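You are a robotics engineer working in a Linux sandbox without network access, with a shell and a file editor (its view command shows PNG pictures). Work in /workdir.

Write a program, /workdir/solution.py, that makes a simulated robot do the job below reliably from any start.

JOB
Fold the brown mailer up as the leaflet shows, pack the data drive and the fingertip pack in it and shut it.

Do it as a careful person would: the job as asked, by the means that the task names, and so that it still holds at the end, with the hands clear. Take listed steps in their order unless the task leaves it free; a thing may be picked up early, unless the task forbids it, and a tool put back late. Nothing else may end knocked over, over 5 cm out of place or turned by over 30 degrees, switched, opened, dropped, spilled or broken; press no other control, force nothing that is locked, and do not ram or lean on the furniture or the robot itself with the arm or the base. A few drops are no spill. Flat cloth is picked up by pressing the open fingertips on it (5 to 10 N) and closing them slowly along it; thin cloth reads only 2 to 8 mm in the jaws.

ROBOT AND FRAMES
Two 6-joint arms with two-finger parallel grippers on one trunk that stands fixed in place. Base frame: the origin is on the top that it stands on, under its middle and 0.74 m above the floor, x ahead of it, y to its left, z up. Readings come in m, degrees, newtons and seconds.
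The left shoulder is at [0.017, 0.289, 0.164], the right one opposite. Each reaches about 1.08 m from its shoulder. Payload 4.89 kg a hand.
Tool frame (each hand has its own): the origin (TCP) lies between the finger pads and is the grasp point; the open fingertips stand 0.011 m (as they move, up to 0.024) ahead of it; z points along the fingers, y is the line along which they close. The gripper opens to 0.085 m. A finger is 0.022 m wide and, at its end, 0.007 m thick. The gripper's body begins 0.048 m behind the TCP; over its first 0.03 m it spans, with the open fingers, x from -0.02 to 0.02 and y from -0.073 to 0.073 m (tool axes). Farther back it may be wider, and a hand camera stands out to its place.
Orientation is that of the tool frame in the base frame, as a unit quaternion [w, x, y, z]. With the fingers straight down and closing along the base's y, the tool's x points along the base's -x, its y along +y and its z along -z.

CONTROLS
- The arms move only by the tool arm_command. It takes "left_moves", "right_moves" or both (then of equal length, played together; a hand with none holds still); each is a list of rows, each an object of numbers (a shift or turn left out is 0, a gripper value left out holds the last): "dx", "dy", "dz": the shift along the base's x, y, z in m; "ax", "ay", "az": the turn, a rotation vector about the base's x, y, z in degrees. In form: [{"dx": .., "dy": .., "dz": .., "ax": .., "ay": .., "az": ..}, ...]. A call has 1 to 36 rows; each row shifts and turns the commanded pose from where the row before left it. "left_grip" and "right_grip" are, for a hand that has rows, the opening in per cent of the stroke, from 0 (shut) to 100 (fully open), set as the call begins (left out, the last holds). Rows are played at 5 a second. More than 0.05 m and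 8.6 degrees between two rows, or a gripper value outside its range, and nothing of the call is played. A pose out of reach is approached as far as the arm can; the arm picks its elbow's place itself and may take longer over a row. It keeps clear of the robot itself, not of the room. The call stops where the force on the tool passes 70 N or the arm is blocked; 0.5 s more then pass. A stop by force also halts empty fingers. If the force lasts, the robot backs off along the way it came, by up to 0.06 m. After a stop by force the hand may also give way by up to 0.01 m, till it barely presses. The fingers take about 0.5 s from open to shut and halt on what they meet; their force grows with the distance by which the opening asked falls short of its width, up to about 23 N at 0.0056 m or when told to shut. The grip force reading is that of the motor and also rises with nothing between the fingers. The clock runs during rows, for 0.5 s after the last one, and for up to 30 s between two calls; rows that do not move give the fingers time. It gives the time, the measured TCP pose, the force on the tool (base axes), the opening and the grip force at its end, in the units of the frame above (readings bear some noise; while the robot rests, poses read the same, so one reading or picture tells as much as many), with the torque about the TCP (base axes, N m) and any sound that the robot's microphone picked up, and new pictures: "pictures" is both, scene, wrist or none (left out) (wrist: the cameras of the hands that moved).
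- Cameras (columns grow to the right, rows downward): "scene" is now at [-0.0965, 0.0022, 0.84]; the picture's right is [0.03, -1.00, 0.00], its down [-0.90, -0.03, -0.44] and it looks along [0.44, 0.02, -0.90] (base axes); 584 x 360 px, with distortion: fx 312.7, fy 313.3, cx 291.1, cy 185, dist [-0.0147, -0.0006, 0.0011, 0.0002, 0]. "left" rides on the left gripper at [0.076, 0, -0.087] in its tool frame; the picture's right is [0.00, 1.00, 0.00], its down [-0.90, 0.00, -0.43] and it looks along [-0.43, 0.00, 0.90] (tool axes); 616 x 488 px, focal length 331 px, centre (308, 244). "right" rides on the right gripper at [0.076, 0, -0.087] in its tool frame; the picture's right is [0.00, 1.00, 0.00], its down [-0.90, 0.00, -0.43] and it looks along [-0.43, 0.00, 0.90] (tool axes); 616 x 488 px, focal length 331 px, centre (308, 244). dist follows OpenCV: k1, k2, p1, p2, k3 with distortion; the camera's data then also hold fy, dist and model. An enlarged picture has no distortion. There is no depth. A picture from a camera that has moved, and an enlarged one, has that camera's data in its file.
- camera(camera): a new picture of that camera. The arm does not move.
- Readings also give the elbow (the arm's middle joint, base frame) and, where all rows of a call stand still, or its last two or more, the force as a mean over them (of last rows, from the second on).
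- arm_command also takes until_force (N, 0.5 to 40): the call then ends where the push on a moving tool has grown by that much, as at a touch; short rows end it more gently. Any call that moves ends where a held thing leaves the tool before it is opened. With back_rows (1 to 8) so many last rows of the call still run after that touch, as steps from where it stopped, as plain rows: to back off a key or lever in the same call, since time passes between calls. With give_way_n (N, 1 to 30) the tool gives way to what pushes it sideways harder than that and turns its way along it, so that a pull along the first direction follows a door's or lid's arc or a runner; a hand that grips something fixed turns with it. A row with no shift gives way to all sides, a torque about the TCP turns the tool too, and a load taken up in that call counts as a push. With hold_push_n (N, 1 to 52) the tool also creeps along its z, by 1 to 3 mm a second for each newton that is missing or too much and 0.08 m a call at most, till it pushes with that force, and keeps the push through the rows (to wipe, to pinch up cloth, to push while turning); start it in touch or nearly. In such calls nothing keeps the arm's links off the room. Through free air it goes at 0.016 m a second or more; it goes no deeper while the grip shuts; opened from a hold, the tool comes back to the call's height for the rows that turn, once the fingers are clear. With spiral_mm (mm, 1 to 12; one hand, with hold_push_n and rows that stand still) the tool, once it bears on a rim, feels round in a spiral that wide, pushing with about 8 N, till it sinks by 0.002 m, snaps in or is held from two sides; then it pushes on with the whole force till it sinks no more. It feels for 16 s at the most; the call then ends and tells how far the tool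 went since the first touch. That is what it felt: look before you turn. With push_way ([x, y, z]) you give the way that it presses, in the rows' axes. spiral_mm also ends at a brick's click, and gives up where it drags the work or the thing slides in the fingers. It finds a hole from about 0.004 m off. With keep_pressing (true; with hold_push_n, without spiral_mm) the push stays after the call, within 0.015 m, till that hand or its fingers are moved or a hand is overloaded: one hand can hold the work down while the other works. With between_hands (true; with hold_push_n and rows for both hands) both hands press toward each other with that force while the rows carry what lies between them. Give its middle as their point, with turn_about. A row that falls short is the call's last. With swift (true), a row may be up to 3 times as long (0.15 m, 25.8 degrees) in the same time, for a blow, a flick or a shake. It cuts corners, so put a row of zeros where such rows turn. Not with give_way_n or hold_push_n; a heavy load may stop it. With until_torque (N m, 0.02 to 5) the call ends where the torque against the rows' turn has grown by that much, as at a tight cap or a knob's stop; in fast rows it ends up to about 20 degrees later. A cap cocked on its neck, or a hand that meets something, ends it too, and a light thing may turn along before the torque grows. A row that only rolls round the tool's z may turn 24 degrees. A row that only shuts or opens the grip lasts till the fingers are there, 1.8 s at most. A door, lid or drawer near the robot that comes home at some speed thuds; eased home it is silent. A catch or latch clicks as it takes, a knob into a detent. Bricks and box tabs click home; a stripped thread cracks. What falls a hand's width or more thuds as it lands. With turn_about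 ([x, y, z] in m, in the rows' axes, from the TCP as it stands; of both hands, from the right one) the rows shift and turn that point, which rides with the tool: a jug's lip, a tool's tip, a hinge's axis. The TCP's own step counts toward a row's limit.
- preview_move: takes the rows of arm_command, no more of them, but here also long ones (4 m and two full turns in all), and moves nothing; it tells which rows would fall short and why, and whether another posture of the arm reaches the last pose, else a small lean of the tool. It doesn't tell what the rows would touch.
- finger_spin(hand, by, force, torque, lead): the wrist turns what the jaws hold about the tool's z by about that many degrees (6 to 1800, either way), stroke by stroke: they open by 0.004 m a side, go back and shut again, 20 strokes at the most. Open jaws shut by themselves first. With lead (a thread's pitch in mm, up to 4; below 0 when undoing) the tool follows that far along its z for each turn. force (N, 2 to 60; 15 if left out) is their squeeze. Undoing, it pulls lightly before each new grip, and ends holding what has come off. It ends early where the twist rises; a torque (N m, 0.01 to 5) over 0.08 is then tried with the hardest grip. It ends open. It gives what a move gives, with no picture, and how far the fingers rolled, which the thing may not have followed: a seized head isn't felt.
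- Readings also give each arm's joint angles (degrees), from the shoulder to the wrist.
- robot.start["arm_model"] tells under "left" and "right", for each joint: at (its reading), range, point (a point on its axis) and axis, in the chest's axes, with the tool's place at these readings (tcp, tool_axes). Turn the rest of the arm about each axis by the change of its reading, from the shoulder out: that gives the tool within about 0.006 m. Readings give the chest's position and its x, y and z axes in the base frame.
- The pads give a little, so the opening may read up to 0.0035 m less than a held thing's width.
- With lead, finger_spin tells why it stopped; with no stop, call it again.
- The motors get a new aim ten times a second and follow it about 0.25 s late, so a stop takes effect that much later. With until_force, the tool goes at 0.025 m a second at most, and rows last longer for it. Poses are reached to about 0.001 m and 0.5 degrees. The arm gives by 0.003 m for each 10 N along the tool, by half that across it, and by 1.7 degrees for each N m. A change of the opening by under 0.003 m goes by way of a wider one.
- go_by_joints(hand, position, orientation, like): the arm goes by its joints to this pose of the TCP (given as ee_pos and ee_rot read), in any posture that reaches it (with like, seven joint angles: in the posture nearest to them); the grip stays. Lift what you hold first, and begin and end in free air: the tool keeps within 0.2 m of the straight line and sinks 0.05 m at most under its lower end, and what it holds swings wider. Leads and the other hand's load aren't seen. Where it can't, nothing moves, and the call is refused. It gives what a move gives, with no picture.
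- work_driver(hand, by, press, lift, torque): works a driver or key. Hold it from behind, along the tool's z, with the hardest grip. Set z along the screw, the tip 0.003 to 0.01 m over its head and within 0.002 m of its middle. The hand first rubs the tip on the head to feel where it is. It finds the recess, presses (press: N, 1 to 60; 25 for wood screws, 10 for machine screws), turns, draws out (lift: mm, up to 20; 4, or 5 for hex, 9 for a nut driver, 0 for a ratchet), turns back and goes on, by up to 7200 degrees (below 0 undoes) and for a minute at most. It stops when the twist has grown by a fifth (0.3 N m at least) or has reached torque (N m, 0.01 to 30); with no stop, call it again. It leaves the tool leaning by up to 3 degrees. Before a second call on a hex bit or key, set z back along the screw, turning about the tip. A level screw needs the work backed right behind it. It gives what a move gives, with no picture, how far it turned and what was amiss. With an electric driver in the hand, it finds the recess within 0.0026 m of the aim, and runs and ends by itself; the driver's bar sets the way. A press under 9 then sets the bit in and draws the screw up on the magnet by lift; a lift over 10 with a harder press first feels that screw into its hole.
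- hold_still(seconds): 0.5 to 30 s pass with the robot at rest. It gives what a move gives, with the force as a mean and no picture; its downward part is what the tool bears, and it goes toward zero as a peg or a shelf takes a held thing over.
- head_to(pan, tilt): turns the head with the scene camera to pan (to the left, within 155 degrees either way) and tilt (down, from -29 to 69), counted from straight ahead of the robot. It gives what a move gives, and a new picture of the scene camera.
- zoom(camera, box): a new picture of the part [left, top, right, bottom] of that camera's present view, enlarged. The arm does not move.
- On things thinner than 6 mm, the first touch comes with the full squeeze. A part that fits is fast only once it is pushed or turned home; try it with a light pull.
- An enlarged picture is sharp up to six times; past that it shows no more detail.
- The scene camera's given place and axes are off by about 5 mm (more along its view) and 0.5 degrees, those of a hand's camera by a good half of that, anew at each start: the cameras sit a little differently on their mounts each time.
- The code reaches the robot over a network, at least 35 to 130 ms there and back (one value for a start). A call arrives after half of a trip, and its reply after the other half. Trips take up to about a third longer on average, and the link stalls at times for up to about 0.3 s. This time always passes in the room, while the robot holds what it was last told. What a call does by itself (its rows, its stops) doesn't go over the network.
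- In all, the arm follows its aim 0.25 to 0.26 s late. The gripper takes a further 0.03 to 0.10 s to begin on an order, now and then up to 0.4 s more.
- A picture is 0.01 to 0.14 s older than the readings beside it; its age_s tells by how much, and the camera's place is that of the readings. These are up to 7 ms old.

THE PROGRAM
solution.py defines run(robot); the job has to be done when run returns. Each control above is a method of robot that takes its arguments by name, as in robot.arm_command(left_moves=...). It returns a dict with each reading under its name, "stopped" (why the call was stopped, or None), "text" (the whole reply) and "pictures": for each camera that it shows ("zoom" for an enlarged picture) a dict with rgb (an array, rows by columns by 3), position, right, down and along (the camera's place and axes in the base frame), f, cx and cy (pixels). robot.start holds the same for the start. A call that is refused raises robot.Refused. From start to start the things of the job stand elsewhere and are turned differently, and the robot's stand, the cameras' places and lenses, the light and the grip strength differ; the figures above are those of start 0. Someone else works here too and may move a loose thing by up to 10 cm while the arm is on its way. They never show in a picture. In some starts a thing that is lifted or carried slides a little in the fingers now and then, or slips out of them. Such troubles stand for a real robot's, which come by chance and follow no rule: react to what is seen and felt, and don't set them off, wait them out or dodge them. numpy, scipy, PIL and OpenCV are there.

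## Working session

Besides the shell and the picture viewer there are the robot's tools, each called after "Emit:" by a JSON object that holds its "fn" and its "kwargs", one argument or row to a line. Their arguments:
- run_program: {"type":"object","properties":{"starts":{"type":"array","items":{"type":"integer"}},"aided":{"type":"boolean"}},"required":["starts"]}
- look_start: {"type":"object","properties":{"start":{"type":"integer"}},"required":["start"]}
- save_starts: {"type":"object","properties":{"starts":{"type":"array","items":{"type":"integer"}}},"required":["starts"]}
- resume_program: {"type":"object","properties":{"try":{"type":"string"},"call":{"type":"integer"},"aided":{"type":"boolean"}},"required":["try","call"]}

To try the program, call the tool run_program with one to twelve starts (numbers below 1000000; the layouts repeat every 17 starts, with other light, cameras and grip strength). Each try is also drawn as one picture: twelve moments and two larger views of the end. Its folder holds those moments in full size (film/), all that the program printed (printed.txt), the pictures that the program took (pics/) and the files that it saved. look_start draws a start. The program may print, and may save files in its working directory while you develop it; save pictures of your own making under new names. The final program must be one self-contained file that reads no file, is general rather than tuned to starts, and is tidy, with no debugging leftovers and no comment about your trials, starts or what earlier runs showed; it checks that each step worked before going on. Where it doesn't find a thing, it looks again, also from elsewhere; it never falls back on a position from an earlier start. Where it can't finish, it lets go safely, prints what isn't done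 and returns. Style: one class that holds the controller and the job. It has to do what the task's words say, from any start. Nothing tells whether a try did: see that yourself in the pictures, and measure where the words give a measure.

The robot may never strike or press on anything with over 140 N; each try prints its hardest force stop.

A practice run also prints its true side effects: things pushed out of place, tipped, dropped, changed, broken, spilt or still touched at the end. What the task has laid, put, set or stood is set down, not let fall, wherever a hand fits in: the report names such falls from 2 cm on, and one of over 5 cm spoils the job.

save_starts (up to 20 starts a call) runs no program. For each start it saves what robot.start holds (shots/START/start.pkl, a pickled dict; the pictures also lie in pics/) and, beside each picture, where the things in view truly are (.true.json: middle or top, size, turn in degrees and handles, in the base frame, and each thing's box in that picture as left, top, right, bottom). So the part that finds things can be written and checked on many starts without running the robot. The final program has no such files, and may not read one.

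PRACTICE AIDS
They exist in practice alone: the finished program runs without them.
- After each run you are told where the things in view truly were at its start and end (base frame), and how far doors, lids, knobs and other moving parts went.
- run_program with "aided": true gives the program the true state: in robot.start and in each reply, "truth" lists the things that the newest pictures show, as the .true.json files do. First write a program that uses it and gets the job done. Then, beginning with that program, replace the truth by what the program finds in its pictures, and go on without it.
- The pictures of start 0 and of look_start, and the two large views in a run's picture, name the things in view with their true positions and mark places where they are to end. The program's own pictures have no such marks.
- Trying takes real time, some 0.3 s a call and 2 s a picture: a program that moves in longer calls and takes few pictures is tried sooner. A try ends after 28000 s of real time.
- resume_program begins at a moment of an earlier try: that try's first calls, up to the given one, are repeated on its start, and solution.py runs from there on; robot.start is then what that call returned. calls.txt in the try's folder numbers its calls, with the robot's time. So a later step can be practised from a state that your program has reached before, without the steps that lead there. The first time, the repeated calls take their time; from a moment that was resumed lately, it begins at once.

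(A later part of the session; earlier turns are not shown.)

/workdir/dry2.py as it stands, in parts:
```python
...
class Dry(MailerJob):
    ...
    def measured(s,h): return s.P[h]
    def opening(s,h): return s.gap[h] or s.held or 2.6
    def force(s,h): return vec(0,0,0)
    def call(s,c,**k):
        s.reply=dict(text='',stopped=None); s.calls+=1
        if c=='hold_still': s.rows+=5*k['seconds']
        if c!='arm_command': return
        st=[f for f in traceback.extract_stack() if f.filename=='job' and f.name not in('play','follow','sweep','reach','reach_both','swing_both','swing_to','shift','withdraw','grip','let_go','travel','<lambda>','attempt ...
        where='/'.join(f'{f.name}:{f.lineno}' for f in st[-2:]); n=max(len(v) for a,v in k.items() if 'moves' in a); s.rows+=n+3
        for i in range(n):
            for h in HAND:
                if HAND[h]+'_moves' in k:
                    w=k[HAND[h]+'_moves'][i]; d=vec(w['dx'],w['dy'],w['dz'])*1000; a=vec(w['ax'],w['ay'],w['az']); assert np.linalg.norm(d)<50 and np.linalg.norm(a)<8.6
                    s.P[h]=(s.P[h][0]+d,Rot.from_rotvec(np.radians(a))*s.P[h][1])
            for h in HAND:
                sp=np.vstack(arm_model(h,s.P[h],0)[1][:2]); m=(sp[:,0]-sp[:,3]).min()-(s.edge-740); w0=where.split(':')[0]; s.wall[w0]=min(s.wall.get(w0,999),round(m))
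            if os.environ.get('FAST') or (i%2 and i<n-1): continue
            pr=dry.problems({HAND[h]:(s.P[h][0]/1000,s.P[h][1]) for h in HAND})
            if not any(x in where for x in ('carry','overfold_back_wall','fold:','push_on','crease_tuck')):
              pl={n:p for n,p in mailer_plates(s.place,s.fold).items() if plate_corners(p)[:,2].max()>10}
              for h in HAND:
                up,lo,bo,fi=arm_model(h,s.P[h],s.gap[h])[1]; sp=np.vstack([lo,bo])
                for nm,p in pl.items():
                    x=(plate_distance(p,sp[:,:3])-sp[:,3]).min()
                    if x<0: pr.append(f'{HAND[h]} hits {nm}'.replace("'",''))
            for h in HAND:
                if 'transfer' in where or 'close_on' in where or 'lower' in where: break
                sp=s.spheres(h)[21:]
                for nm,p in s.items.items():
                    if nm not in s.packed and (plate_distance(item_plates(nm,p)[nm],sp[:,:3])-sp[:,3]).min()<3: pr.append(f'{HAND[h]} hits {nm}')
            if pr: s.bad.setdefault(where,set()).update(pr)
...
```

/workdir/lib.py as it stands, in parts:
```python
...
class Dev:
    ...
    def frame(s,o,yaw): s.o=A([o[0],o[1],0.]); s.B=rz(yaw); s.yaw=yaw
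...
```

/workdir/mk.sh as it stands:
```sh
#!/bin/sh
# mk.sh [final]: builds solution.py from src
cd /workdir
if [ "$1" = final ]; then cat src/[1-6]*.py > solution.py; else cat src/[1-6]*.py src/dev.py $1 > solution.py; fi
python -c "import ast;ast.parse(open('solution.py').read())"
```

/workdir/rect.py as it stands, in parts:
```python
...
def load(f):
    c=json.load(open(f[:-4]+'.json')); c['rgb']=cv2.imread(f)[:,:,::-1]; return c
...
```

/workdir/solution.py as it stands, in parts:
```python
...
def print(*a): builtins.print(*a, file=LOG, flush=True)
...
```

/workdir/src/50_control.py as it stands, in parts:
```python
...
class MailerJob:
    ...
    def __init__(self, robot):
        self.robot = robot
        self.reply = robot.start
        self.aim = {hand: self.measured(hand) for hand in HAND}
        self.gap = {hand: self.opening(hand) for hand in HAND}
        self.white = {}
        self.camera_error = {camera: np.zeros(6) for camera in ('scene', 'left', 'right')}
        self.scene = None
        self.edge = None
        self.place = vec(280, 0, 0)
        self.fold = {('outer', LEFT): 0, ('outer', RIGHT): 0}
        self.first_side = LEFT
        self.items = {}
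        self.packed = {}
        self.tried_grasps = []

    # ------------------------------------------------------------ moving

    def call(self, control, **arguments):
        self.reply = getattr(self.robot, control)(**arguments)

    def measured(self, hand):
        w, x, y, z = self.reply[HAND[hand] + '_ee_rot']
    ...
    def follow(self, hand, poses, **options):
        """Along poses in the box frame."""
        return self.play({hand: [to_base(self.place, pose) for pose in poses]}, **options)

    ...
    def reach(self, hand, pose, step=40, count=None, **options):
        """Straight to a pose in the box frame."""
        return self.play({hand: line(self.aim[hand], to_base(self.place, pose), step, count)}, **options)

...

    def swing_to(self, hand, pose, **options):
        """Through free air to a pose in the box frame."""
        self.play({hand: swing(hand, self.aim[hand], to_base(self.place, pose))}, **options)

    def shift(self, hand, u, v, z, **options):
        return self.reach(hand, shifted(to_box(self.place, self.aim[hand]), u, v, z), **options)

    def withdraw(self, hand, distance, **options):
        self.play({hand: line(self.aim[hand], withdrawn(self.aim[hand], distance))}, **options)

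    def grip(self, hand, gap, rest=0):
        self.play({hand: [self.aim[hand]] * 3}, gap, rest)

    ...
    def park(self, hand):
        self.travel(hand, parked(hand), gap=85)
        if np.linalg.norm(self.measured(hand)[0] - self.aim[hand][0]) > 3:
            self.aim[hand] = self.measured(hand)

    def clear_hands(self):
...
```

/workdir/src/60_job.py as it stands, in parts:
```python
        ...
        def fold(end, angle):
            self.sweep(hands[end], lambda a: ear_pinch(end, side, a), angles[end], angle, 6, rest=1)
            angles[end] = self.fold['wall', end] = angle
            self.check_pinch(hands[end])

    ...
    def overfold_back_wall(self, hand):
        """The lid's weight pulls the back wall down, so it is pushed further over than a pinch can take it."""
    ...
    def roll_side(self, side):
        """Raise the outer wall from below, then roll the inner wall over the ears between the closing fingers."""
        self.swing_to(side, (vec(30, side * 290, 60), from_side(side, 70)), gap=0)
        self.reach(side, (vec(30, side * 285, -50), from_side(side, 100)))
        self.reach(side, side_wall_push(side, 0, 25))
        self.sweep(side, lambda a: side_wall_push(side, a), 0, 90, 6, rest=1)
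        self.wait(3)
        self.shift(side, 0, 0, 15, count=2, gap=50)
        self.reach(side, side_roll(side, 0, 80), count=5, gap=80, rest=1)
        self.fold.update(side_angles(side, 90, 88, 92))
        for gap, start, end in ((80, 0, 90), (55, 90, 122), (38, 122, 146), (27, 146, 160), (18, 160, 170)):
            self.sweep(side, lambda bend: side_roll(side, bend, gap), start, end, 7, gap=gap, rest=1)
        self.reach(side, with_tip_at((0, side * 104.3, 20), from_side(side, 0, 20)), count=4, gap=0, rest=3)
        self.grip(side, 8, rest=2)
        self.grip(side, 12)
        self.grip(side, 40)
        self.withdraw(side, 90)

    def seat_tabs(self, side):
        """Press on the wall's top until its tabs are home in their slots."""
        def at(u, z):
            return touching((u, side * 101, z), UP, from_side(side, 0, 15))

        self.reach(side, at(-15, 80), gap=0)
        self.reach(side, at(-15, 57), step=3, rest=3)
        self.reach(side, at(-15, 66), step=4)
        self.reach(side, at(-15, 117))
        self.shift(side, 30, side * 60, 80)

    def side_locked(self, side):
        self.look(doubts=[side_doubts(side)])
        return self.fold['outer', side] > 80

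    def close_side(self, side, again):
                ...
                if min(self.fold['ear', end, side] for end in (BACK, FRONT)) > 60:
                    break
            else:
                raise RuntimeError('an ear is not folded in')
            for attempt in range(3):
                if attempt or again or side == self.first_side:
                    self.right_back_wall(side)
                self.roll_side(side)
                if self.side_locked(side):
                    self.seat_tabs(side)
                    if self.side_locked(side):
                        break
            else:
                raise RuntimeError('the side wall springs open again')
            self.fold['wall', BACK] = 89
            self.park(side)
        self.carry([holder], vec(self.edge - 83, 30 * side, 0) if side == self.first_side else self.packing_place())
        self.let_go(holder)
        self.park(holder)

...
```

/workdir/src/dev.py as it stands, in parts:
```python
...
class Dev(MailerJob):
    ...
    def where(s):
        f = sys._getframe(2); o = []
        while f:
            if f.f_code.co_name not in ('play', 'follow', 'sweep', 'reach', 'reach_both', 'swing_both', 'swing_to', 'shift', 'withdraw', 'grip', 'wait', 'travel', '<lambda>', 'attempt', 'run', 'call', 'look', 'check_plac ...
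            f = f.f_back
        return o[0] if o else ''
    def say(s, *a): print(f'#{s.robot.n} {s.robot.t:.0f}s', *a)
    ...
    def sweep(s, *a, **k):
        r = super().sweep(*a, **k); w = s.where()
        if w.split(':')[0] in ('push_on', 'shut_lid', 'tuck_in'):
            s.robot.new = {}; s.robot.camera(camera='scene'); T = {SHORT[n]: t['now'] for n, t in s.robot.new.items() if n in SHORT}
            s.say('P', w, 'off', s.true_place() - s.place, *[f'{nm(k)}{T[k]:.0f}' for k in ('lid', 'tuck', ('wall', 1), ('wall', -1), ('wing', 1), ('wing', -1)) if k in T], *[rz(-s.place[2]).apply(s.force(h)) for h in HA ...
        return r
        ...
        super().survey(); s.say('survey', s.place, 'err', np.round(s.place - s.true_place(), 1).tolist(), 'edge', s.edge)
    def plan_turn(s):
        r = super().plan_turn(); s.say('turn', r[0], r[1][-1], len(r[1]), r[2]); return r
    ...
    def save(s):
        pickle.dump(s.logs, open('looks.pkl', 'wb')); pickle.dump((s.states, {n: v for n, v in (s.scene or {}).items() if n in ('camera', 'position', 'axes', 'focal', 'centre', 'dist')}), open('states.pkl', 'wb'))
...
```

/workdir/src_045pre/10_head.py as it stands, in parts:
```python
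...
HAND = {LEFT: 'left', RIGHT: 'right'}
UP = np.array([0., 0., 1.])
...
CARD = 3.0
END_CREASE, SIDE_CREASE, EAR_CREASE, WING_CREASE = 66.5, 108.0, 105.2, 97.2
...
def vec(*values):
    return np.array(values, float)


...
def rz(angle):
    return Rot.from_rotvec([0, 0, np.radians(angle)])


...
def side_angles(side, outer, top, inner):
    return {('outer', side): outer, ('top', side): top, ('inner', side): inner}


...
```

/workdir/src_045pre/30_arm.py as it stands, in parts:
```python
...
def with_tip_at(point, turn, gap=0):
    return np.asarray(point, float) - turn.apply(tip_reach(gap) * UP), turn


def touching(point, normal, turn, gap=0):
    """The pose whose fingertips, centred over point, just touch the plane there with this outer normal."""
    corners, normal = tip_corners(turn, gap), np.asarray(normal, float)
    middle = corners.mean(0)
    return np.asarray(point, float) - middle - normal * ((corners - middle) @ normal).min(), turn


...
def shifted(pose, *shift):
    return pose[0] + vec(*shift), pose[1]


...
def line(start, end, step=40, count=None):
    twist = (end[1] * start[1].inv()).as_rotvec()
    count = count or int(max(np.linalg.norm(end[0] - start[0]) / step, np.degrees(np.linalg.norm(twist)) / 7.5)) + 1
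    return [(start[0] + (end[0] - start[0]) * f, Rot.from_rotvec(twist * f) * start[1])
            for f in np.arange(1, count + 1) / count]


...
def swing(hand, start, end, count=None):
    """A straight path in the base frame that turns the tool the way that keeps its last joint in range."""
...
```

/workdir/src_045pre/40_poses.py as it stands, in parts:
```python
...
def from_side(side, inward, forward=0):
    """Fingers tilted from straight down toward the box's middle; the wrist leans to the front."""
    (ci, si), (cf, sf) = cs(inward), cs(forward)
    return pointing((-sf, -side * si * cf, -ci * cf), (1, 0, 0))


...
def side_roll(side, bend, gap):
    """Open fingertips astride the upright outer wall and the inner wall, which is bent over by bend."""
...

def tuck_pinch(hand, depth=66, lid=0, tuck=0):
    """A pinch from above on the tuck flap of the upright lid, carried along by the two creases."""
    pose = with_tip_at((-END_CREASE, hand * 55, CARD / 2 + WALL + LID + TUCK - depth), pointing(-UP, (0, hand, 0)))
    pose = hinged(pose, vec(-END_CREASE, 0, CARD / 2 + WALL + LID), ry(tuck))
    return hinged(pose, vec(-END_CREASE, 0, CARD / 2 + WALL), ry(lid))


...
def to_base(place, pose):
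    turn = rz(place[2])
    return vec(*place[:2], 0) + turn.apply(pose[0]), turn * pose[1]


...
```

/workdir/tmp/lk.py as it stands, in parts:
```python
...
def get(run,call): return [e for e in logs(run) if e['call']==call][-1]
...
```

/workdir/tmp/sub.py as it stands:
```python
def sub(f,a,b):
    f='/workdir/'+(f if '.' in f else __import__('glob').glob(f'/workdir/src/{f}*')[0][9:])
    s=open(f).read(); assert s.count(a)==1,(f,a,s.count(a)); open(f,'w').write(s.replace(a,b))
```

```bash
cd /workdir; python - <<'E'
exec(open('tmp/sub.py').read())
sub('40','''def tuck_pinch(''','''def side_squeeze(side, gap, tilt=0):
    """Fingertips low down astride the rolled wall, the outer finger against its outside."""
    return with_tip_at((0, side * (SIDE_CREASE + CARD / 2 - gap / 2), 14), from_side(side, tilt, 20), gap)


def tuck_pinch(''')
sub('60','''        self.reach(side, side_roll(side, 0, 80), count=5, gap=80, rest=1)
        self.fold.update(side_angles(side, 90, 88, 92))
        for gap, start, end in ((80, 0, 90), (55, 90, 122), (38, 122, 146), (27, 146, 160), (18, 160, 170)):
            self.sweep(side, lambda bend: side_roll(side, bend, gap), start, end, 7, gap=gap, rest=1)
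        self.reach(side, with_tip_at((0, side * 104.3, 20), from_side(side, 0, 20)), count=4, gap=0, rest=3)
        self.grip(side, 8, rest=2)
        self.grip(side, 12)
        self.grip(side, 40)
        self.withdraw(side, 90)
''','''        first, inward = (50, 4) if self.fold.get(('inner', side)) else (80, 0)
        self.reach(side, shifted(side_roll(side, 0, first), 0, -side * inward, 0), count=5, gap=first, rest=1)
        self.fold.update(side_angles(side, 90, 88, 92))
        for gap, start, end, bias in ((first, 0, 90, inward), (55, 90, 122, inward), (38, 122, 146, 0)):
            self.sweep(side, lambda bend: shifted(side_roll(side, bend, gap), 0, -side * bias, 0), start, end, 7,
                       gap=gap, rest=1)
            if self.opening(side) > gap + 5:
                break
        else:
            self.squeeze_side(side)
        self.grip(side, min(self.opening(side) + 28, 85))
        self.withdraw(side, 90)

    def squeeze_side(self, side):
        """Bring the tabs over the floor into their slots. Where they stick, rocking the jaws eases them on."""
        for gap in (38, 28, 19):
            self.reach(side, side_squeeze(side, gap), count=3, gap=gap, rest=1)
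        self.reach(side, side_squeeze(side, max(self.opening(side) - 9, 10)), count=3, gap=0, rest=2)
        for _ in range(5):
            if self.opening(side) < 11:
                break
            gap = max(self.opening(side) - 6, 10)
            self.follow(side, [side_squeeze(side, gap, tilt) for tilt in (-3, -6, -3, 0, 3, 6, 6, 3, 0)], rest=1)
        self.reach(side, side_squeeze(side, max(self.opening(side), 10)), rest=1)
        self.grip(side, 8, rest=2)
        self.grip(side, 12)
''')
sub('50','''    def swing_to(self, hand, pose, **options):
        """Through free air to a pose in the box frame."""
        self.play({hand: swing(hand, self.aim[hand], to_base(self.place, pose))}, **options)
''','''    def swing_to(self, hand, pose, **options):
        """Through free air to a pose in the box frame."""
        self.play({hand: swing(hand, self.aim[hand], to_base(self.place, pose))}, **options)
        self.true_up(hand)

    def true_up(self, hand):
        """Stops leave the robot's commanded pose a little off the one kept here; in free air that shows."""
        error = np.linalg.norm(self.measured(hand)[0] - self.aim[hand][0])
        if error > 1.5:
            self.aim[hand] = line(self.aim[hand], self.measured(hand), count=2)[int(error > 4)]
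''')
sub('50','''        if np.linalg.norm(self.measured(hand)[0] - self.aim[hand][0]) > 3:
            self.aim[hand] = self.measured(hand)
''','''        self.true_up(hand)
''')
E
cat > src/x_roll.py <<'E'

class XRoll(Dev):
    N = 4; FAIL = 1
    def steps(s): return super().steps()[:s.N]
    def true_up(s, h):
        d = s.measured(h)[0] - s.aim[h][0]
        s.say('D', s.where(), HAND[h][0], np.round(d, 1).tolist()); super().true_up(h)
    def squeeze_side(s, side):
        if side != s.first_side and s.FAIL:
            s.FAIL -= 1
            for gap in (38, 28, 22): s.reach(side, side_squeeze(side, gap), count=3, gap=gap, rest=1)
            return
        super().squeeze_side(side)
    def play(s, paths, *a, **k):
        r = super().play(paths, *a, **k); w = s.where()
        if w.split(':')[0] in ('roll_side', 'seat_tabs', 'squeeze_side'):
            h = list(paths)[0]; F = lambda h: rz(-s.place[2]).apply(s.force(h)) * vec(1, list(paths)[0], 1)
            lag = rz(-s.place[2]).apply(s.measured(h)[0] - s.aim[h][0]) * vec(1, h, 1)
            o = f"g{s.opening(h):.1f}/{s.gap[h]:.0f} G{s.reply[HAND[h] + '_grip_force']:.0f} F{F(h)} H{F(-h)} d{lag}"
            if s.gap[h] or s.opening(h) > 1 or np.linalg.norm(F(h)) > 5: s.say('R', w[:4] + w[-3:], o)
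        return r
def run(robot):
    job = XRoll(robot)
    try: job.run()
    finally: job.save()
E
cat > tmp/rl.sh <<'E'
for r in runs/$1*; do echo $r; grep -E " R |While|close_side|side_locked|Not done" $r/log.txt | sed -E 's/ +/ /g; s/\. / /g; s/\.\]/]/g; s/\[ /[/g; s/-0([] ])/0\1/g; s/^#[0-9]+ [0-9]+s (R|L) //' | cut -c1-130 | head -${2:-60}; done
E
sed -i 's/def opening(s,h): return s.gap\[h\] or s.held or 2.6/def opening(s,h): return s.gap[h] or s.held or 2.6/' dry2.py; python dry2.py 8 | cut -c1-250; ./mk.sh src/x_roll.py
```

```text
8 388 [213. -11. -18.] side -1 y 30 n64 way []; d:R(48, 0, 18, 0)t180->[ 300. -405.    0.]; d:R(25, 180, 0, 0)t0->[289. -35.   0.]; f:L(25, 180, 0, 0)t180->[289.  35.   0.] 253 calls 627s cpu 29 
   wall [(53, 'shut_lid'), (73, 'tuck_in'), (82, 'fold_end_walls')]
     fold_wing:759 ['left hits tuck', 'right hits tuck']
```

Emit:
{"fn": "run_program", "kwargs": {
  "starts": [110,103],
  "aided": true
}}

```text
start 110: the program ran to its end; ended at 539 s after 239 calls; force stops 0; side effects: none; picture: runs/047_start110/film.png
truly, at the start (base frame, m): brown mailer middle [0.213, -0.011, 0.002], turned 72.0 degrees; data drive middle [0.203, -0.366, 0.008], turned -79.0 degrees; brown mailer inside top [0.209, -0.01, 0.003], turned 72.0 degrees; fingertip pack middle [0.166, 0.289, 0.01], turned 148.0 degrees; piece of cord middle [-0.016, -0.584, 0.003]
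truly, at the end (base frame, m): brown mailer middle [0.293, 0.0, 0.002], turned 90.0 degrees; data drive middle [0.299, -0.405, 0.008], turned 180.0 degrees; brown mailer inside top [0.289, 0.0, 0.003], turned 90.0 degrees; fingertip pack middle [0.166, 0.289, 0.01], turned 148.0 degrees; brown mailer right lid wing middle [0.231, 0.121, 0.131], turned to -0.6 degrees (shut 90.0, open 0.0); brown mailer left lid wing middle [0.23, -0.12, 0.131], turned to 1.1 degrees (shut 90.0, open 0.0); brown mailer right wall top middle [0.294, 0.106, 0.064], turned to 92.3 degrees (shut 90.0, open 0.0); brown mailer left wall top middle [0.293, -0.105, 0.065], turned to 89.9 degrees (shut 90.0, open 0.0); brown mailer right front ear middle [0.331, 0.105, 0.032], turned to 89.6 degrees (shut 90.0, open 0.0); brown mailer right outer wall middle [0.294, 0.109, 0.033], turned to 89.6 degrees (shut 90.0, open 0.0); brown mailer left outer wall middle [0.293, -0.108, 0.033], turned to 89.6 degrees (shut 90.0, open 0.0); brown mailer right inner wall middle [0.294, 0.102, 0.033], turned to 87.0 degrees (shut 90.0, open 0.0); brown mailer left inner wall middle [0.293, -0.101, 0.034], turned to 89.4 degrees (shut 90.0, open 0.0); brown mailer right back ear middle [0.258, 0.106, 0.031], turned to 89.6 degrees (shut 90.0, open 0.0); brown mailer left back ear middle [0.257, -0.104, 0.031], turned to 89.6 degrees (shut 90.0, open 0.0); brown mailer tuck flap middle [0.233, 0.001, 0.222], turned to -0.0 degrees (shut 90.0, open 0.0)
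truly, parts that move: brown mailer right front ear turns from 90 (shut) to 0 (open) degrees: -0 at the start, -0 to 149.7 on the way, 89.6 at the end; brown mailer right inner wall turns from 90 (shut) to 0 (open) degrees: 0 at the start, 0 to 109.1 on the way, 87 at the end; brown mailer right wall top turns from 90 (shut) to 0 (open) degrees: 0 at the start, 0 to 98.9 on the way, 92.3 at the end; brown mailer left front ear turns from 90 (shut) to 0 (open) degrees: -0 at the start, -6.1 to 150.9 on the way, 89.6 at the end; brown mailer right outer wall turns from 90 (shut) to 0 (open) degrees: 0 at the start, -0.4 to 90.4 on the way, 89.6 at the end; brown mailer front wall turns from 90 (shut) to 0 (open) degrees: 0 at the start, 0 to 133.9 on the way, 88.7 at the end; brown mailer left outer wall turns from 90 (shut) to 0 (open) degrees: 0 at the start, -2.5 to 90.4 on the way, 89.6 at the end; brown mailer right back ear turns from 90 (shut) to 0 (open) degrees: 0 at the start, -27.8 to 150.3 on the way, 89.6 at the end

start 103: the program ran to its end; ended at 540 s after 243 calls; force stops 0; side effects: none; picture: runs/047_start103/film.png
truly, at the start (base frame, m): brown mailer middle [0.269, 0.108, 0.002], turned 76.0 degrees; data drive middle [0.294, -0.283, 0.008], turned 77.0 degrees; brown mailer inside top [0.265, 0.109, 0.003], turned 76.0 degrees; fingertip pack middle [0.216, 0.434, 0.01], turned -118.0 degrees; brown mailer front wall middle [0.364, 0.084, 0.002], turned to 0.0 degrees (shut 90.0, open 0.0); brown mailer left front ear middle [0.33, -0.046, 0.002], turned to -0.0 degrees (shut 90.0, open 0.0); brown mailer right front ear middle [0.396, 0.215, 0.002], turned to -0.0 degrees (shut 90.0, open 0.0); brown mailer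 left outer wall middle [0.235, -0.027, 0.002], turned to 0.0 degrees (shut 90.0, open 0.0); brown mailer left wall top middle [0.226, -0.061, 0.002], turned to 0.0 degrees (shut 90.0, open 0.0); brown mailer left inner wall middle [0.218, -0.094, 0.002], turned to 0.0 degrees (shut 90.0, open 0.0)
truly, at the end (base frame, m): brown mailer middle [0.343, -0.002, 0.002], turned 90.0 degrees; data drive middle [0.294, -0.283, 0.008], turned 77.0 degrees; brown mailer inside top [0.339, -0.002, 0.003], turned 90.0 degrees; fingertip pack middle [0.301, 0.405, 0.01], turned -180.0 degrees; brown mailer left lid wing middle [0.28, -0.122, 0.131], turned to 0.7 degrees (shut 90.0, open 0.0); brown mailer right lid wing middle [0.28, 0.119, 0.131], turned to 1.1 degrees (shut 90.0, open 0.0); brown mailer left wall top middle [0.344, -0.107, 0.065], turned to 81.1 degrees (shut 90.0, open 0.0); brown mailer right wall top middle [0.343, 0.103, 0.065], turned to 89.5 degrees (shut 90.0, open 0.0); brown mailer left front ear middle [0.381, -0.107, 0.033], turned to 89.6 degrees (shut 90.0, open 0.0); brown mailer right front ear middle [0.381, 0.103, 0.033], turned to 89.6 degrees (shut 90.0, open 0.0); brown mailer left outer wall middle [0.344, -0.11, 0.033], turned to 89.6 degrees (shut 90.0, open 0.0); brown mailer right outer wall middle [0.343, 0.107, 0.033], turned to 89.6 degrees (shut 90.0, open 0.0); brown mailer left inner wall middle [0.344, -0.103, 0.035], turned to 98.2 degrees (shut 90.0, open 0.0); brown mailer right inner wall middle [0.343, 0.1, 0.034], turned to 89.9 degrees (shut 90.0, open 0.0); brown mailer tuck flap middle [0.282, -0.002, 0.222], turned to -0.0 degrees (shut 90.0, open 0.0); brown mailer lid middle [0.28, -0.002, 0.129], turned to 0.6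 degrees (shut 90.0, open 0.0)
truly, parts that move: brown mailer front wall turns from 90 (shut) to 0 (open) degrees: 0 at the start, -1.1 to 134.2 on the way, 88.4 at the end; brown mailer left front ear turns from 90 (shut) to 0 (open) degrees: -0 at the start, -0 to 150.8 on the way, 89.6 at the end; brown mailer right front ear turns from 90 (shut) to 0 (open) degrees: -0 at the start, -5.6 to 150.7 on the way, 89.6 at the end; brown mailer left outer wall turns from 90 (shut) to 0 (open) degrees: 0 at the start, -0.1 to 90.4 on the way, 89.6 at the end; brown mailer left wall top turns from 90 (shut) to 0 (open) degrees: 0 at the start, 0 to 99.1 on the way, 81.1 at the end; brown mailer left inner wall turns from 90 (shut) to 0 (open) degrees: 0 at the start, 0 to 109.6 on the way, 98.2 at the end; brown mailer right outer wall turns from 90 (shut) to 0 (open) degrees: 0 at the start, -2.3 to 90.4 on the way, 89.6 at the end; brown mailer right wall top turns from 90 (shut) to 0 (open) degrees: 0 at the start, 0 to 98.5 on the way, 89.5 at the end
```

```bash
cd /workdir; sh tmp/rl.sh 047 56; grep -h " D " runs/047_start110/log.txt | cut -d' ' -f4- | sed -E 's/:[0-9]+//' | head -20 | tr '\n' ';'
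```

```text
runs/047_start103
close_side:1490 [356 1 -50] moved [1 1 0] err [0 0 0] q0.88 
close_side:1495 [356 1 -50] moved [1 0 0] err [0 0 0] q0.87 fe+88 be+85 BW74
roll439 g50.9/50 G0 F[0 1 0] H[0 -1 0] d[1 1 1]
roll441 g81.1/80 G0 F[0 1 -1] H[0 -2 0] d[1 1 1]
roll444 g81.1/80 G2 F[2 1 2] H[-1 -2 1] d[1 2 2]
roll444 g55.3/55 G1 F[1 -1 2] H[-1 -1 0] d[1 1 2]
roll444 g38.4/38 G2 F[0 1 3] H[-1 0 1] d[0 0 0]
roll444 g38.4/38 G2 F[0 1 3] H[-1 0 1] d[0 0 0]
sque456 g38.4/38 G2 F[0 2 2] H[1 -2 0] d[0 1 -1]
sque456 g29.5/28 G4 F[1 -1 0] H[-1 2 0] d[0 0 -1]
sque456 g22.7/19 G9 F[-1 -3 1] H[1 2 -1] d[1 -1 0]
sque457 g9.4/0 G27 F[-1 0 6] H[0 -3 1] d[0 1 1]
sque463 g9.4/0 G27 F[2 -2 3] H[-1 0 0] d[0 0 1]
sque464 g9.7/8 G6 F[1 -1 0] H[0 1 0] d[0 0 -1]
sque465 g11.9/12 G0 F[1 0 0] H[0 0 0] d[0 0 -1]
roll450 g40.0/40 G0 F[0 1 -1] H[1 0 0] d[0 0 -1]
roll451 g40.0/40 G0 F[-1 1 0] H[-1 0 1] d[-1 0 -1]
side_locked:1479 [355 2 -50] moved [-2 1 0] err [0 1 0] q0.94 T+79/88 I+100/92 O+90 be+90 BW86
seat473 g0.0/0 G27 F[-3 -8 22] H[-1 1 2] d[0 -1 7]
side_locked:1479 [354 2 -50] moved [0 0 0] err [-2 1 0] q0.94 T+90
close_side:1486 [354 32 0] moved [-1 2 0] err [-1 1 0] q0.89 I+89
close_side:1490 [357 -2 50] moved [2 -2 0] err [0 1 0] q0.90 
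close_side:1495 [357 -1 50] moved [0 0 0] err [0 1 0] q0.94 fe-89 be-87
roll439 g50.3/50 G0 F[0 0 0] H[0 0 0] d[1 0 -1]
roll441 g80.9/80 G1 F[1 2 -1] H[0 -2 1] d[0 0 0]
roll444 g80.9/80 G2 F[1 1 1] H[-1 -1 -1] d[0 1 -1]
roll444 g56.3/55 G3 F[0 1 2] H[0 -2 -2] d[1 0 -1]
roll444 g38.1/38 G2 F[1 1 3] H[0 -1 0] d[1 0 2]
roll444 g38.1/38 G2 F[1 1 3] H[0 -1 0] d[1 0 2]
sque769 g37.9/38 G2 F[1 1 1] H[0 -1 0] d[0 1 1]
sque769 g29.1/28 G3 F[1 -2 0] H[-1 0 -1] d[0 0 1]
sque769 g26.0/22 G14 F[0 -2 4] H[-1 1 -2] d[0 -1 1]
roll450 g53.9/54 G0 F[0 0 1] H[0 1 -1] d[0 0 0]
roll451 g53.9/54 G0 F[0 0 0] H[0 0 0] d[1 1 0]
side_locked:1479 [355 -1 50] moved [-1 1 0] err [-1 1 0] q0.95 I-34/67 T-58/32 O-52 O-->51 T-->32 I-->68
roll439 g50.1/50 G2 F[0 2 -2] H[1 -1 0] d[0 2 0]
roll441 g50.6/50 G2 F[1 5 -3] H[-2 -5 2] d[1 3 -1]
roll444 g50.6/50 G2 F[2 5 0] H[-1 -4 0] d[1 2 1]
roll444 g56.0/55 G4 F[2 6 4] H[0 -5 0] d[1 2 3]
roll444 g38.6/38 G2 F[0 3 2] H[0 -2 0] d[1 1 2]
roll444 g38.6/38 G2 F[0 3 2] H[0 -2 0] d[1 1 2]
sque456 g38.6/38 G2 F[1 2 2] H[1 -2 -1] d[0 0 2]
sque456 g29.1/28 G2 F[-1 0 2] H[0 -1 -1] d[0 0 1]
sque456 g23.6/19 G13 F[-1 -1 5] H[0 1 -2] d[0 -1 1]
sque457 g9.5/0 G28 F[-2 4 5] H[1 -4 1] d[0 1 2]
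sque463 g9.5/0 G28 F[-1 2 6] H[0 -2 0] d[0 1 3]
sque464 g9.5/8 G20 F[0 1 0] H[0 0 0] d[0 1 2]
sque465 g12.3/12 G0 F[-1 1 0] H[1 0 0] d[0 1 2]
roll450 g40.6/40 G0 F[0 1 0] H[0 0 0] d[0 1 2]
roll451 g40.6/40 G0 F[0 0 0] H[0 0 0] d[0 -1 0]
side_locked:1479 [354 -1 50] moved [-2 0 0] err [-1 1 0] q0.97 T-80/88 I-99/92 O-90 be-90
seat473 g0.0/0 G24 F[1 -9 9] H[-2 6 0] d[2 -2 3]
seat474 g0.0/0 G24 F[2 -5 -1] H[-2 6 3] d[1 -2 -2]
side_locked:1479 [354 -1 50] moved [0 0 0] err [-1 1 0] q0.98 BW91
runs/047_start110
close_side:1490 [303 0 50] moved [-1 0 0] err [-2 0 0] q0.72 
close_side:1495 [304 1 50] moved [1 0 0] err [-1 1 0] q0.86 fe-88 be-84 BW73
roll439 g50.3/50 G0 F[1 1 -1] H[0 -1 4] d[0 2 1]
roll441 g81.2/80 G1 F[0 2 -2] H[0 -3 3] d[1 2 0]
roll444 g81.2/80 G2 F[1 2 1] H[-1 -1 0] d[0 1 0]
roll444 g56.1/55 G1 F[1 0 2] H[-1 -2 0] d[1 2 1]
roll444 g38.2/38 G3 F[0 1 0] H[0 0 0] d[1 2 0]
roll444 g38.2/38 G3 F[0 1 0] H[0 0 0] d[1 2 0]
sque456 g39.0/38 G2 F[1 2 2] H[0 -2 0] d[0 1 1]
sque456 g39.0/38 G2 F[1 2 2] H[0 -2 0] d[0 1 1]
sque456 g28.9/28 G3 F[0 1 2] H[0 -2 0] d[1 1 0]
sque456 g22.7/19 G10 F[1 -2 3] H[-2 2 0] d[0 0 1]
sque457 g9.5/0 G21 F[-2 4 3] H[1 -4 1] d[0 2 2]
sque463 g9.5/0 G21 F[-2 0 6] H[1 -2 1] d[0 1 2]
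sque464 g9.5/8 G4 F[0 1 0] H[0 0 0] d[0 1 1]
sque465 g12.0/12 G0 F[0 0 0] H[-1 0 0] d[0 1 1]
roll450 g40.0/40 G0 F[0 0 0] H[0 0 0] d[0 1 1]
roll451 g40.0/40 G0 F[1 1 0] H[0 0 0] d[0 1 0]
side_locked:1479 [302 0 50] moved [-1 0 0] err [-2 1 0] q0.92 T-80/88 I-99/92 O-90 be-90 BW86
seat473 g0.0/0 G17 F[-1 -6 19] H[-1 1 0] d[1 0 7]
side_locked:1479 [302 0 50] moved [0 0 0] err [-2 1 0] q0.92 T-90
close_side:1486 [304 -31 0] moved [0 -1 0] err [-1 1 0] q0.89 I-89
close_side:1490 [303 -1 -50] moved [-1 -1 0] err [-2 1 0] q0.88 
close_side:1495 [304 -1 -50] moved [1 0 0] err [-1 1 0] q0.90 fe+88 be+88
roll439 g49.4/50 G0 F[0 0 -1] H[-1 -1 2] d[0 1 -1]
roll441 g80.5/80 G0 F[0 0 0] H[0 -1 3] d[0 2 -1]
roll444 g81.1/80 G1 F[0 1 2] H[-1 -1 -1] d[0 1 0]
roll444 g56.4/55 G2 F[0 1 3] H[0 -1 0] d[1 0 1]
roll444 g56.4/55 G2 F[0 1 3] H[0 -1 0] d[1 0 1]
roll444 g39.4/38 G2 F[2 2 4] H[1 -2 1] d[1 0 1]
roll444 g39.4/38 G2 F[2 2 4] H[1 -2 1] d[1 0 1]
sque769 g39.1/38 G3 F[1 2 2] H[1 -2 2] d[1 0 1]
sque769 g28.8/28 G3 F[0 1 0] H[0 -1 0] d[0 0 0]
sque769 g28.8/28 G3 F[0 1 0] H[0 -1 0] d[0 0 0]
sque769 g25.0/22 G9 F[0 -2 5] H[0 0 0] d[0 0 1]
roll450 g53.3/53 G0 F[0 -1 1] H[1 0 0] d[0 0 1]
roll451 g52.7/53 G0 F[0 2 -1] H[0 1 -1] d[1 0 0]
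side_locked:1479 [303 -1 -50] moved [-1 0 0] err [-2 1 0] q0.95 I+38/66 T+58/31 O+52 O+->51 T+->32 I+->68
roll439 g50.5/50 G2 F[0 2 -1] H[0 -2 3] d[0 1 1]
roll441 g51.2/50 G2 F[2 5 -2] H[-2 -5 4] d[1 2 0]
roll444 g51.0/50 G2 F[2 3 1] H[-1 -4 0] d[0 2 1]
roll444 g56.5/55 G3 F[0 5 3] H[0 -5 0] d[0 2 2]
roll444 g38.5/38 G2 F[2 1 3] H[-1 -1 0] d[0 1 0]
roll444 g38.5/38 G2 F[2 1 3] H[-1 -1 0] d[0 1 0]
sque456 g38.5/38 G1 F[0 3 -1] H[1 -2 0] d[0 1 0]
sque456 g28.1/28 G2 F[0 1 -1] H[0 0 0] d[0 0 0]
sque456 g21.8/19 G10 F[1 -2 2] H[0 3 0] d[0 0 0]
sque457 g8.9/0 G19 F[0 2 3] H[0 -3 0] d[0 2 1]
sque463 g8.9/0 G18 F[-1 1 3] H[0 -2 0] d[0 1 1]
sque464 g9.6/8 G4 F[0 1 -1] H[0 -1 0] d[-1 0 -1]
sque465 g12.1/12 G0 F[0 1 -1] H[0 0 0] d[-1 0 0]
roll450 g39.7/40 G0 F[0 0 1] H[0 1 1] d[-1 0 0]
roll451 g39.7/40 G0 F[0 0 -1] H[0 0 -1] d[-1 0 0]
side_locked:1479 [302 -1 -49] moved [-1 0 0] err [-1 1 0] q0.94 T+80/88 I+99/92 O+90
seat473 g0.1/0 G18 F[-5 -5 20] H[0 1 2] d[0 -1 6]
side_locked:1479 [302 -1 -49] moved [0 0 0] err [-2 1 0] q0.96 BW91 T+92
park r [0.5, -0.9, -0.4];park r [-0.9, -1.1, -0.1];park l [1.3, 0.6, -0.5];overfold_back_wall r [-0.2, -0.5, -0.0];hold_front_wall l [-1.0, 1.6, -1.5];fold_ear r [-0.8, -2.0, -0.3];fold_ear r [-0.5, -2.2, -0.7];right_back_wall r [0.7, -0.0, -1.5];roll_side r [1.5, -0.4, 1.1];park r [1.1, -0.1, 1.9];park l [1.3, 0.1, -0.4];hold_front_wall r [0.4, -0.4, 0.1];fold_ear l [2.5, 1.0, -0.3];fold_ear l [1.3, -0.9, 0.2];roll_side l [0.2, 0.2, -0.6];right_back_wall l [-0.5, 1.0, 0.4];roll_side l [1.1, 0.1, 2.0];park l [-0.5, 1.7, -2.4];park r [0.7, 0.2, -1.4];
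```

```bash
cd /workdir; grep -h -i -E "click|heard" runs/04[3-7]*/log.txt | sed -E 's/^#[0-9]+ [0-9]+s f //; s/[lr]\[[^]]*\] g[0-9]+//g; s/:[0-9]+//' | sort | uniq -c | sort -rn | head -12; grep -h seat_tabs runs/04[345]*/log.txt | grep -v L | sed -E 's/^#[0-9]+ [0-9]+s f seat_tabs:[0-9]+//; s/ +/ /g; s/\.//g; s/ g0//' | cut -c1-40 | tr '\n' ';' | cut -c1-1500
```

```text
     27 seat_tabs  heard: click, click
     20 roll_side heard: click, click
      3 seat_tabs heard: click, click
      1 transfer heard: thud | stopped in row 10 (right hand): the held thing left the tool
      1 seat_tabs   heard: click, click
      1 roll_side   heard: click, click
 l[-6 -3 32] heard: click, click; r[-4 4 19] heard: click, click; r[-3 2 23] heard: click, click; l[-2 -6 20] ; r[-2 4 18] ; l[-3 -4 18] ; l[-5 -6 18] ; r[-0 6 16] heard: click, click; l[-5 -5 18] heard: click, click; r[-6 4 18] heard: click, click; r[-7 2 26] heard: click, click; l[-3 -6 21] heard: click, click; r[-7 2 24] heard: click, click; l[-3 -4 18] ; r[-3 4 18] heard: click, click; heard: click, click; l[-3 -4 19] ; r[-2 3 24] heard: click, click; l[-5 -3 23] heard: click, click; heard: click, click; r[-3 8 19] ; l[-6 -2 22] ; l[-7 -3 27] heard: click, click; r[-8 3 24] heard: click, click; l[-7 -0 22] heard: click, click; r[-9 2 27] heard: click, click; r[-4 6 19] ; l[-2 -4 18] ; r[-8 3 30] heard: click, click; l[-4 -5 19] heard: click, click; l[-4 -5 20] ; r[-3 1 24] ; l[-2 -4 18] ; r[-4 7 25] heard: click, click; l[-7 -0 31] heard: click, click; r[-3 4 16] heard: click, click; l[-3 -4 18] ; r[-1 7 19] ; r[-5 7 21] ; l[-5 -3 18] ; r[-8 4 31] ; r[-6 4 30] ; r[-7 2 25] ; r[-6 0 28] heard: click, click; l[-3 -4 18] ; l[-3 -6 20] heard: click, click; r[-8 3 23] ; r[-4 4 19] heard: click, click; l[-5 -2 22] ; l[-4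 -2 18] ; r[-3 5 18] ;
```

```bash
cd /workdir; for r in runs/04[3-7]*; do echo -n "${r:5}: "; grep -E "click|side_locked" $r/log.txt | sed -E 's/.*(roll|seat|sque)[a-z_]*:([0-9]+).*click, click.*/\1\2/; s/.*(roll|seat|sque)[a-z_]*:([0-9]+).*click.*/one-\1/; s/.*side_locked.*/L/' | tr '\n' ' '; echo; done | cut -c1-110; grep -n "def squeeze_side" -A14 runs/047_start103/solution.py | head -16 | cut -c1-60; python - <<'E'
import pickle
print([k for k in pickle.load(open('shots/0/start.pkl','rb')).keys()])
E
```

```text
043_start40: L seat1390 L L seat1390 L 
043_start41: L seat1390 L roll1379 L L 
043_start42: roll1382 L L roll1382 L L 
043_start44: roll1380 L L L seat1390 L 
043_start47: L seat1390 L L seat1390 L 
043_start48: L seat1390 L L seat1390 L 
043_start49: L seat1390 L roll1379 L L 
043_start53: L seat1390 L L seat1389 L 
044_start50: L seat1398 L L seat1398 L 
044_start51: L seat1397 L roll1387 L L 
044_start52: L seat1398 L L seat1398 L 
044_start55: L seat1398 L L seat1398 L 
044_start56: roll1390 L L roll1387 L L 
044_start60: L seat1398 L L seat1398 L 
044_start62: roll1387 L L roll1387 L L 
044_start63: roll1389 L L L seat1398 L 
045_start103: L seat1445 L L seat1445 L 
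045_start106: roll1437 L L roll1434 L L 
045_start109: roll1437 L L roll1434 L L 
045_start110: L L L L L L L L L L L L L L L 
045_start111: L seat1445 L roll1434 L L 
045_start112: L seat1445 L roll1436 L L 
045_start113: L seat1445 L roll1434 L L 
045_start114: roll1435 L L roll1435 L L 
046_start103: L seat1445 L L seat1445 L 
046_start110: L L L L 
047_start103: L seat1473 L L L seat1473 L 
047_start110: L seat1472 L L roll1451 L L 
1453:    def squeeze_side(self, side):
1454-        """Bring the tabs over the floor into their slo
1455-        for gap in (38, 28, 19):
1456-            self.reach(side, side_squeeze(side, gap), c
1457-        self.reach(side, side_squeeze(side, max(self.op
1458-        for _ in range(5):
1459-            if self.opening(side) < 11:
1460-                break
1461-            gap = max(self.opening(side) - 6, 10)
1462-            self.follow(side, [side_squeeze(side, gap, 
1463-        self.reach(side, side_squeeze(side, max(self.op
1464-        self.grip(side, 8, rest=2)
1465-        self.grip(side, 12)
1466-
1467-    def seat_tabs(self, side):
--
['stopped', 'text', 'time', 'left_ee_pos', 'left_ee_rot', 'left_force', 'left_moment', 'left_finger_gap', 'left_grip_force', 'left_joint angles', 'left_elbow', 'right_ee_pos', 'right_ee_rot', 'right_force', 'right_moment', 'right_finger_gap', 'right_grip_force', 'right_joint angles', 'right_elbow', 'chest position', 'chest axes', 'head pan, tilt', 'pictures', 'arm_model']
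```

```bash
cd /workdir; python - <<'E'
exec(open('tmp/sub.py').read())
sub('60','''        """Press on the wall's top until its tabs are home in their slots."""
        def at(u, z):
            return touching((u, side * 101, z), UP, from_side(side, 0, 15))

        self.reach(side, at(-15, 80), gap=0)
        self.reach(side, at(-15, 57), step=3, rest=3)
        self.reach(side, at(-15, 66), step=4)
        self.reach(side, at(-15, 117))
        self.shift(side, 30, side * 60, 80)
''','''        """Press on the wall's top until both tabs have clicked home; tell whether the wall stays locked."""
        for v in (103, 101, 105):
            top = touching((-15, side * v, 66), UP, from_side(side, 0, 15))
            self.reach(side, shifted(top, 0, 0, 14), gap=0)
            self.reach(side, shifted(top, 0, 0, -9), step=3, rest=3)
            self.reach(side, top, step=4)
            self.shift(side, 0, 0, 50)
            self.shift(side, 30, side * 60, 80)
            if not self.side_locked(side):
                return False
            if self.clicks >= 2:
                break
        return True
''')
sub('60','''                if self.side_locked(side):
                    self.seat_tabs(side)
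                    if self.side_locked(side):
                        break
''','''                if self.side_locked(side) and self.seat_tabs(side):
                    break
''')
sub('60','''        self.swing_to(side, (vec(30, side * 290, 60), from_side(side, 70)), gap=0)
''','''        self.clicks = 0
        self.swing_to(side, (vec(30, side * 290, 60), from_side(side, 70)), gap=0)
''')
sub('50','''        self.reply = getattr(self.robot, control)(**arguments)
''','''        self.reply = getattr(self.robot, control)(**arguments)
        self.clicks += self.reply['text'].count('click')
''')
sub('50','''        self.tried_grasps = []
''','''        self.tried_grasps = []
        self.clicks = 0
''')
sub('50','if error > 1.5:','if error > 2:')
sub('src/dev.py','''    def plan_turn(s):''','''    def overfold_back_wall(s, hand):
        s.say('grip', s.reply[HAND[-hand] + '_grip_force']); super().overfold_back_wall(hand)
    def squeeze_side(s, side):
        n = s.robot.n; super().squeeze_side(side); s.say('squeeze calls', s.robot.n - n)
    def plan_turn(s):''')
E
sed -i "s/s.reply=dict(text='',stopped=None); s.calls+=1/s.reply=dict(text='',stopped=None); s.calls+=1; s.clicks+=1/" dry2.py
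python dry2.py 3 | cut -c1-250; ./mk.sh; cat sm.py | head -30
```

```text
3 338 [184. -84. -10.] side 1 y -90 n48 way []; d:R(25, 180, 0, 0)t0->[239. -35.   0.]; f:L(25, 0, 0, 0)t180->[239.  35.   0.] 235 calls 584s cpu 31 
   wall [(78, 'shut_lid')]
     fold_wing:764 ['left hits tuck', 'right hits tuck']
"""sm.py RUNPREFIX [all]: the notable lines of the logs"""
import sys,glob,re
for d in sorted(glob.glob(f'runs/{sys.argv[1]}*')):
    print('==',d[5:])
    for l in open(d+'/log.txt'):
        l=l.rstrip(); w=l.split(); k=w[2] if l[0]=='#' else 'X'; keep=True
        if k=='L':
            e=[abs(float(x)) for x in re.search(r'err \[(.*?)\]',l).group(1).split()]; m=[abs(float(x)) for x in re.search(r'moved \[(.*?)\]',l).group(1).split()]; q=float(re.search(r' q([\d.]+)',l).group(1))
            keep=max(e)>2.5 or q<0.7 or '->' in l or max(m)>(25 if 'fold_end' in l or 'shut_lid' in l else 10)
        elif k=='I':
            e=[abs(float(x)) for x in re.search(r'err \[(.*?)\]',l).group(1).split()]; keep=max(e)>3.5 or ('False' in l and 'find_item' not in l)
        elif k=='f': keep=not ('left the tool' in l and 'roll_side' in l or 'touch' in l or 'heard: click' in l or 'seat_tabs' in l or 'overfold' in l)
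        elif k in('P','survey','turn'): keep=len(sys.argv)>2
        elif k=='inside': keep='None' in l or len(sys.argv)>2
        if keep: print(re.sub(r'\[ +','[',re.sub(r'(\d)\.(?=[ \]])',r'\1',re.sub(' +',' ',l)))[:175])
```

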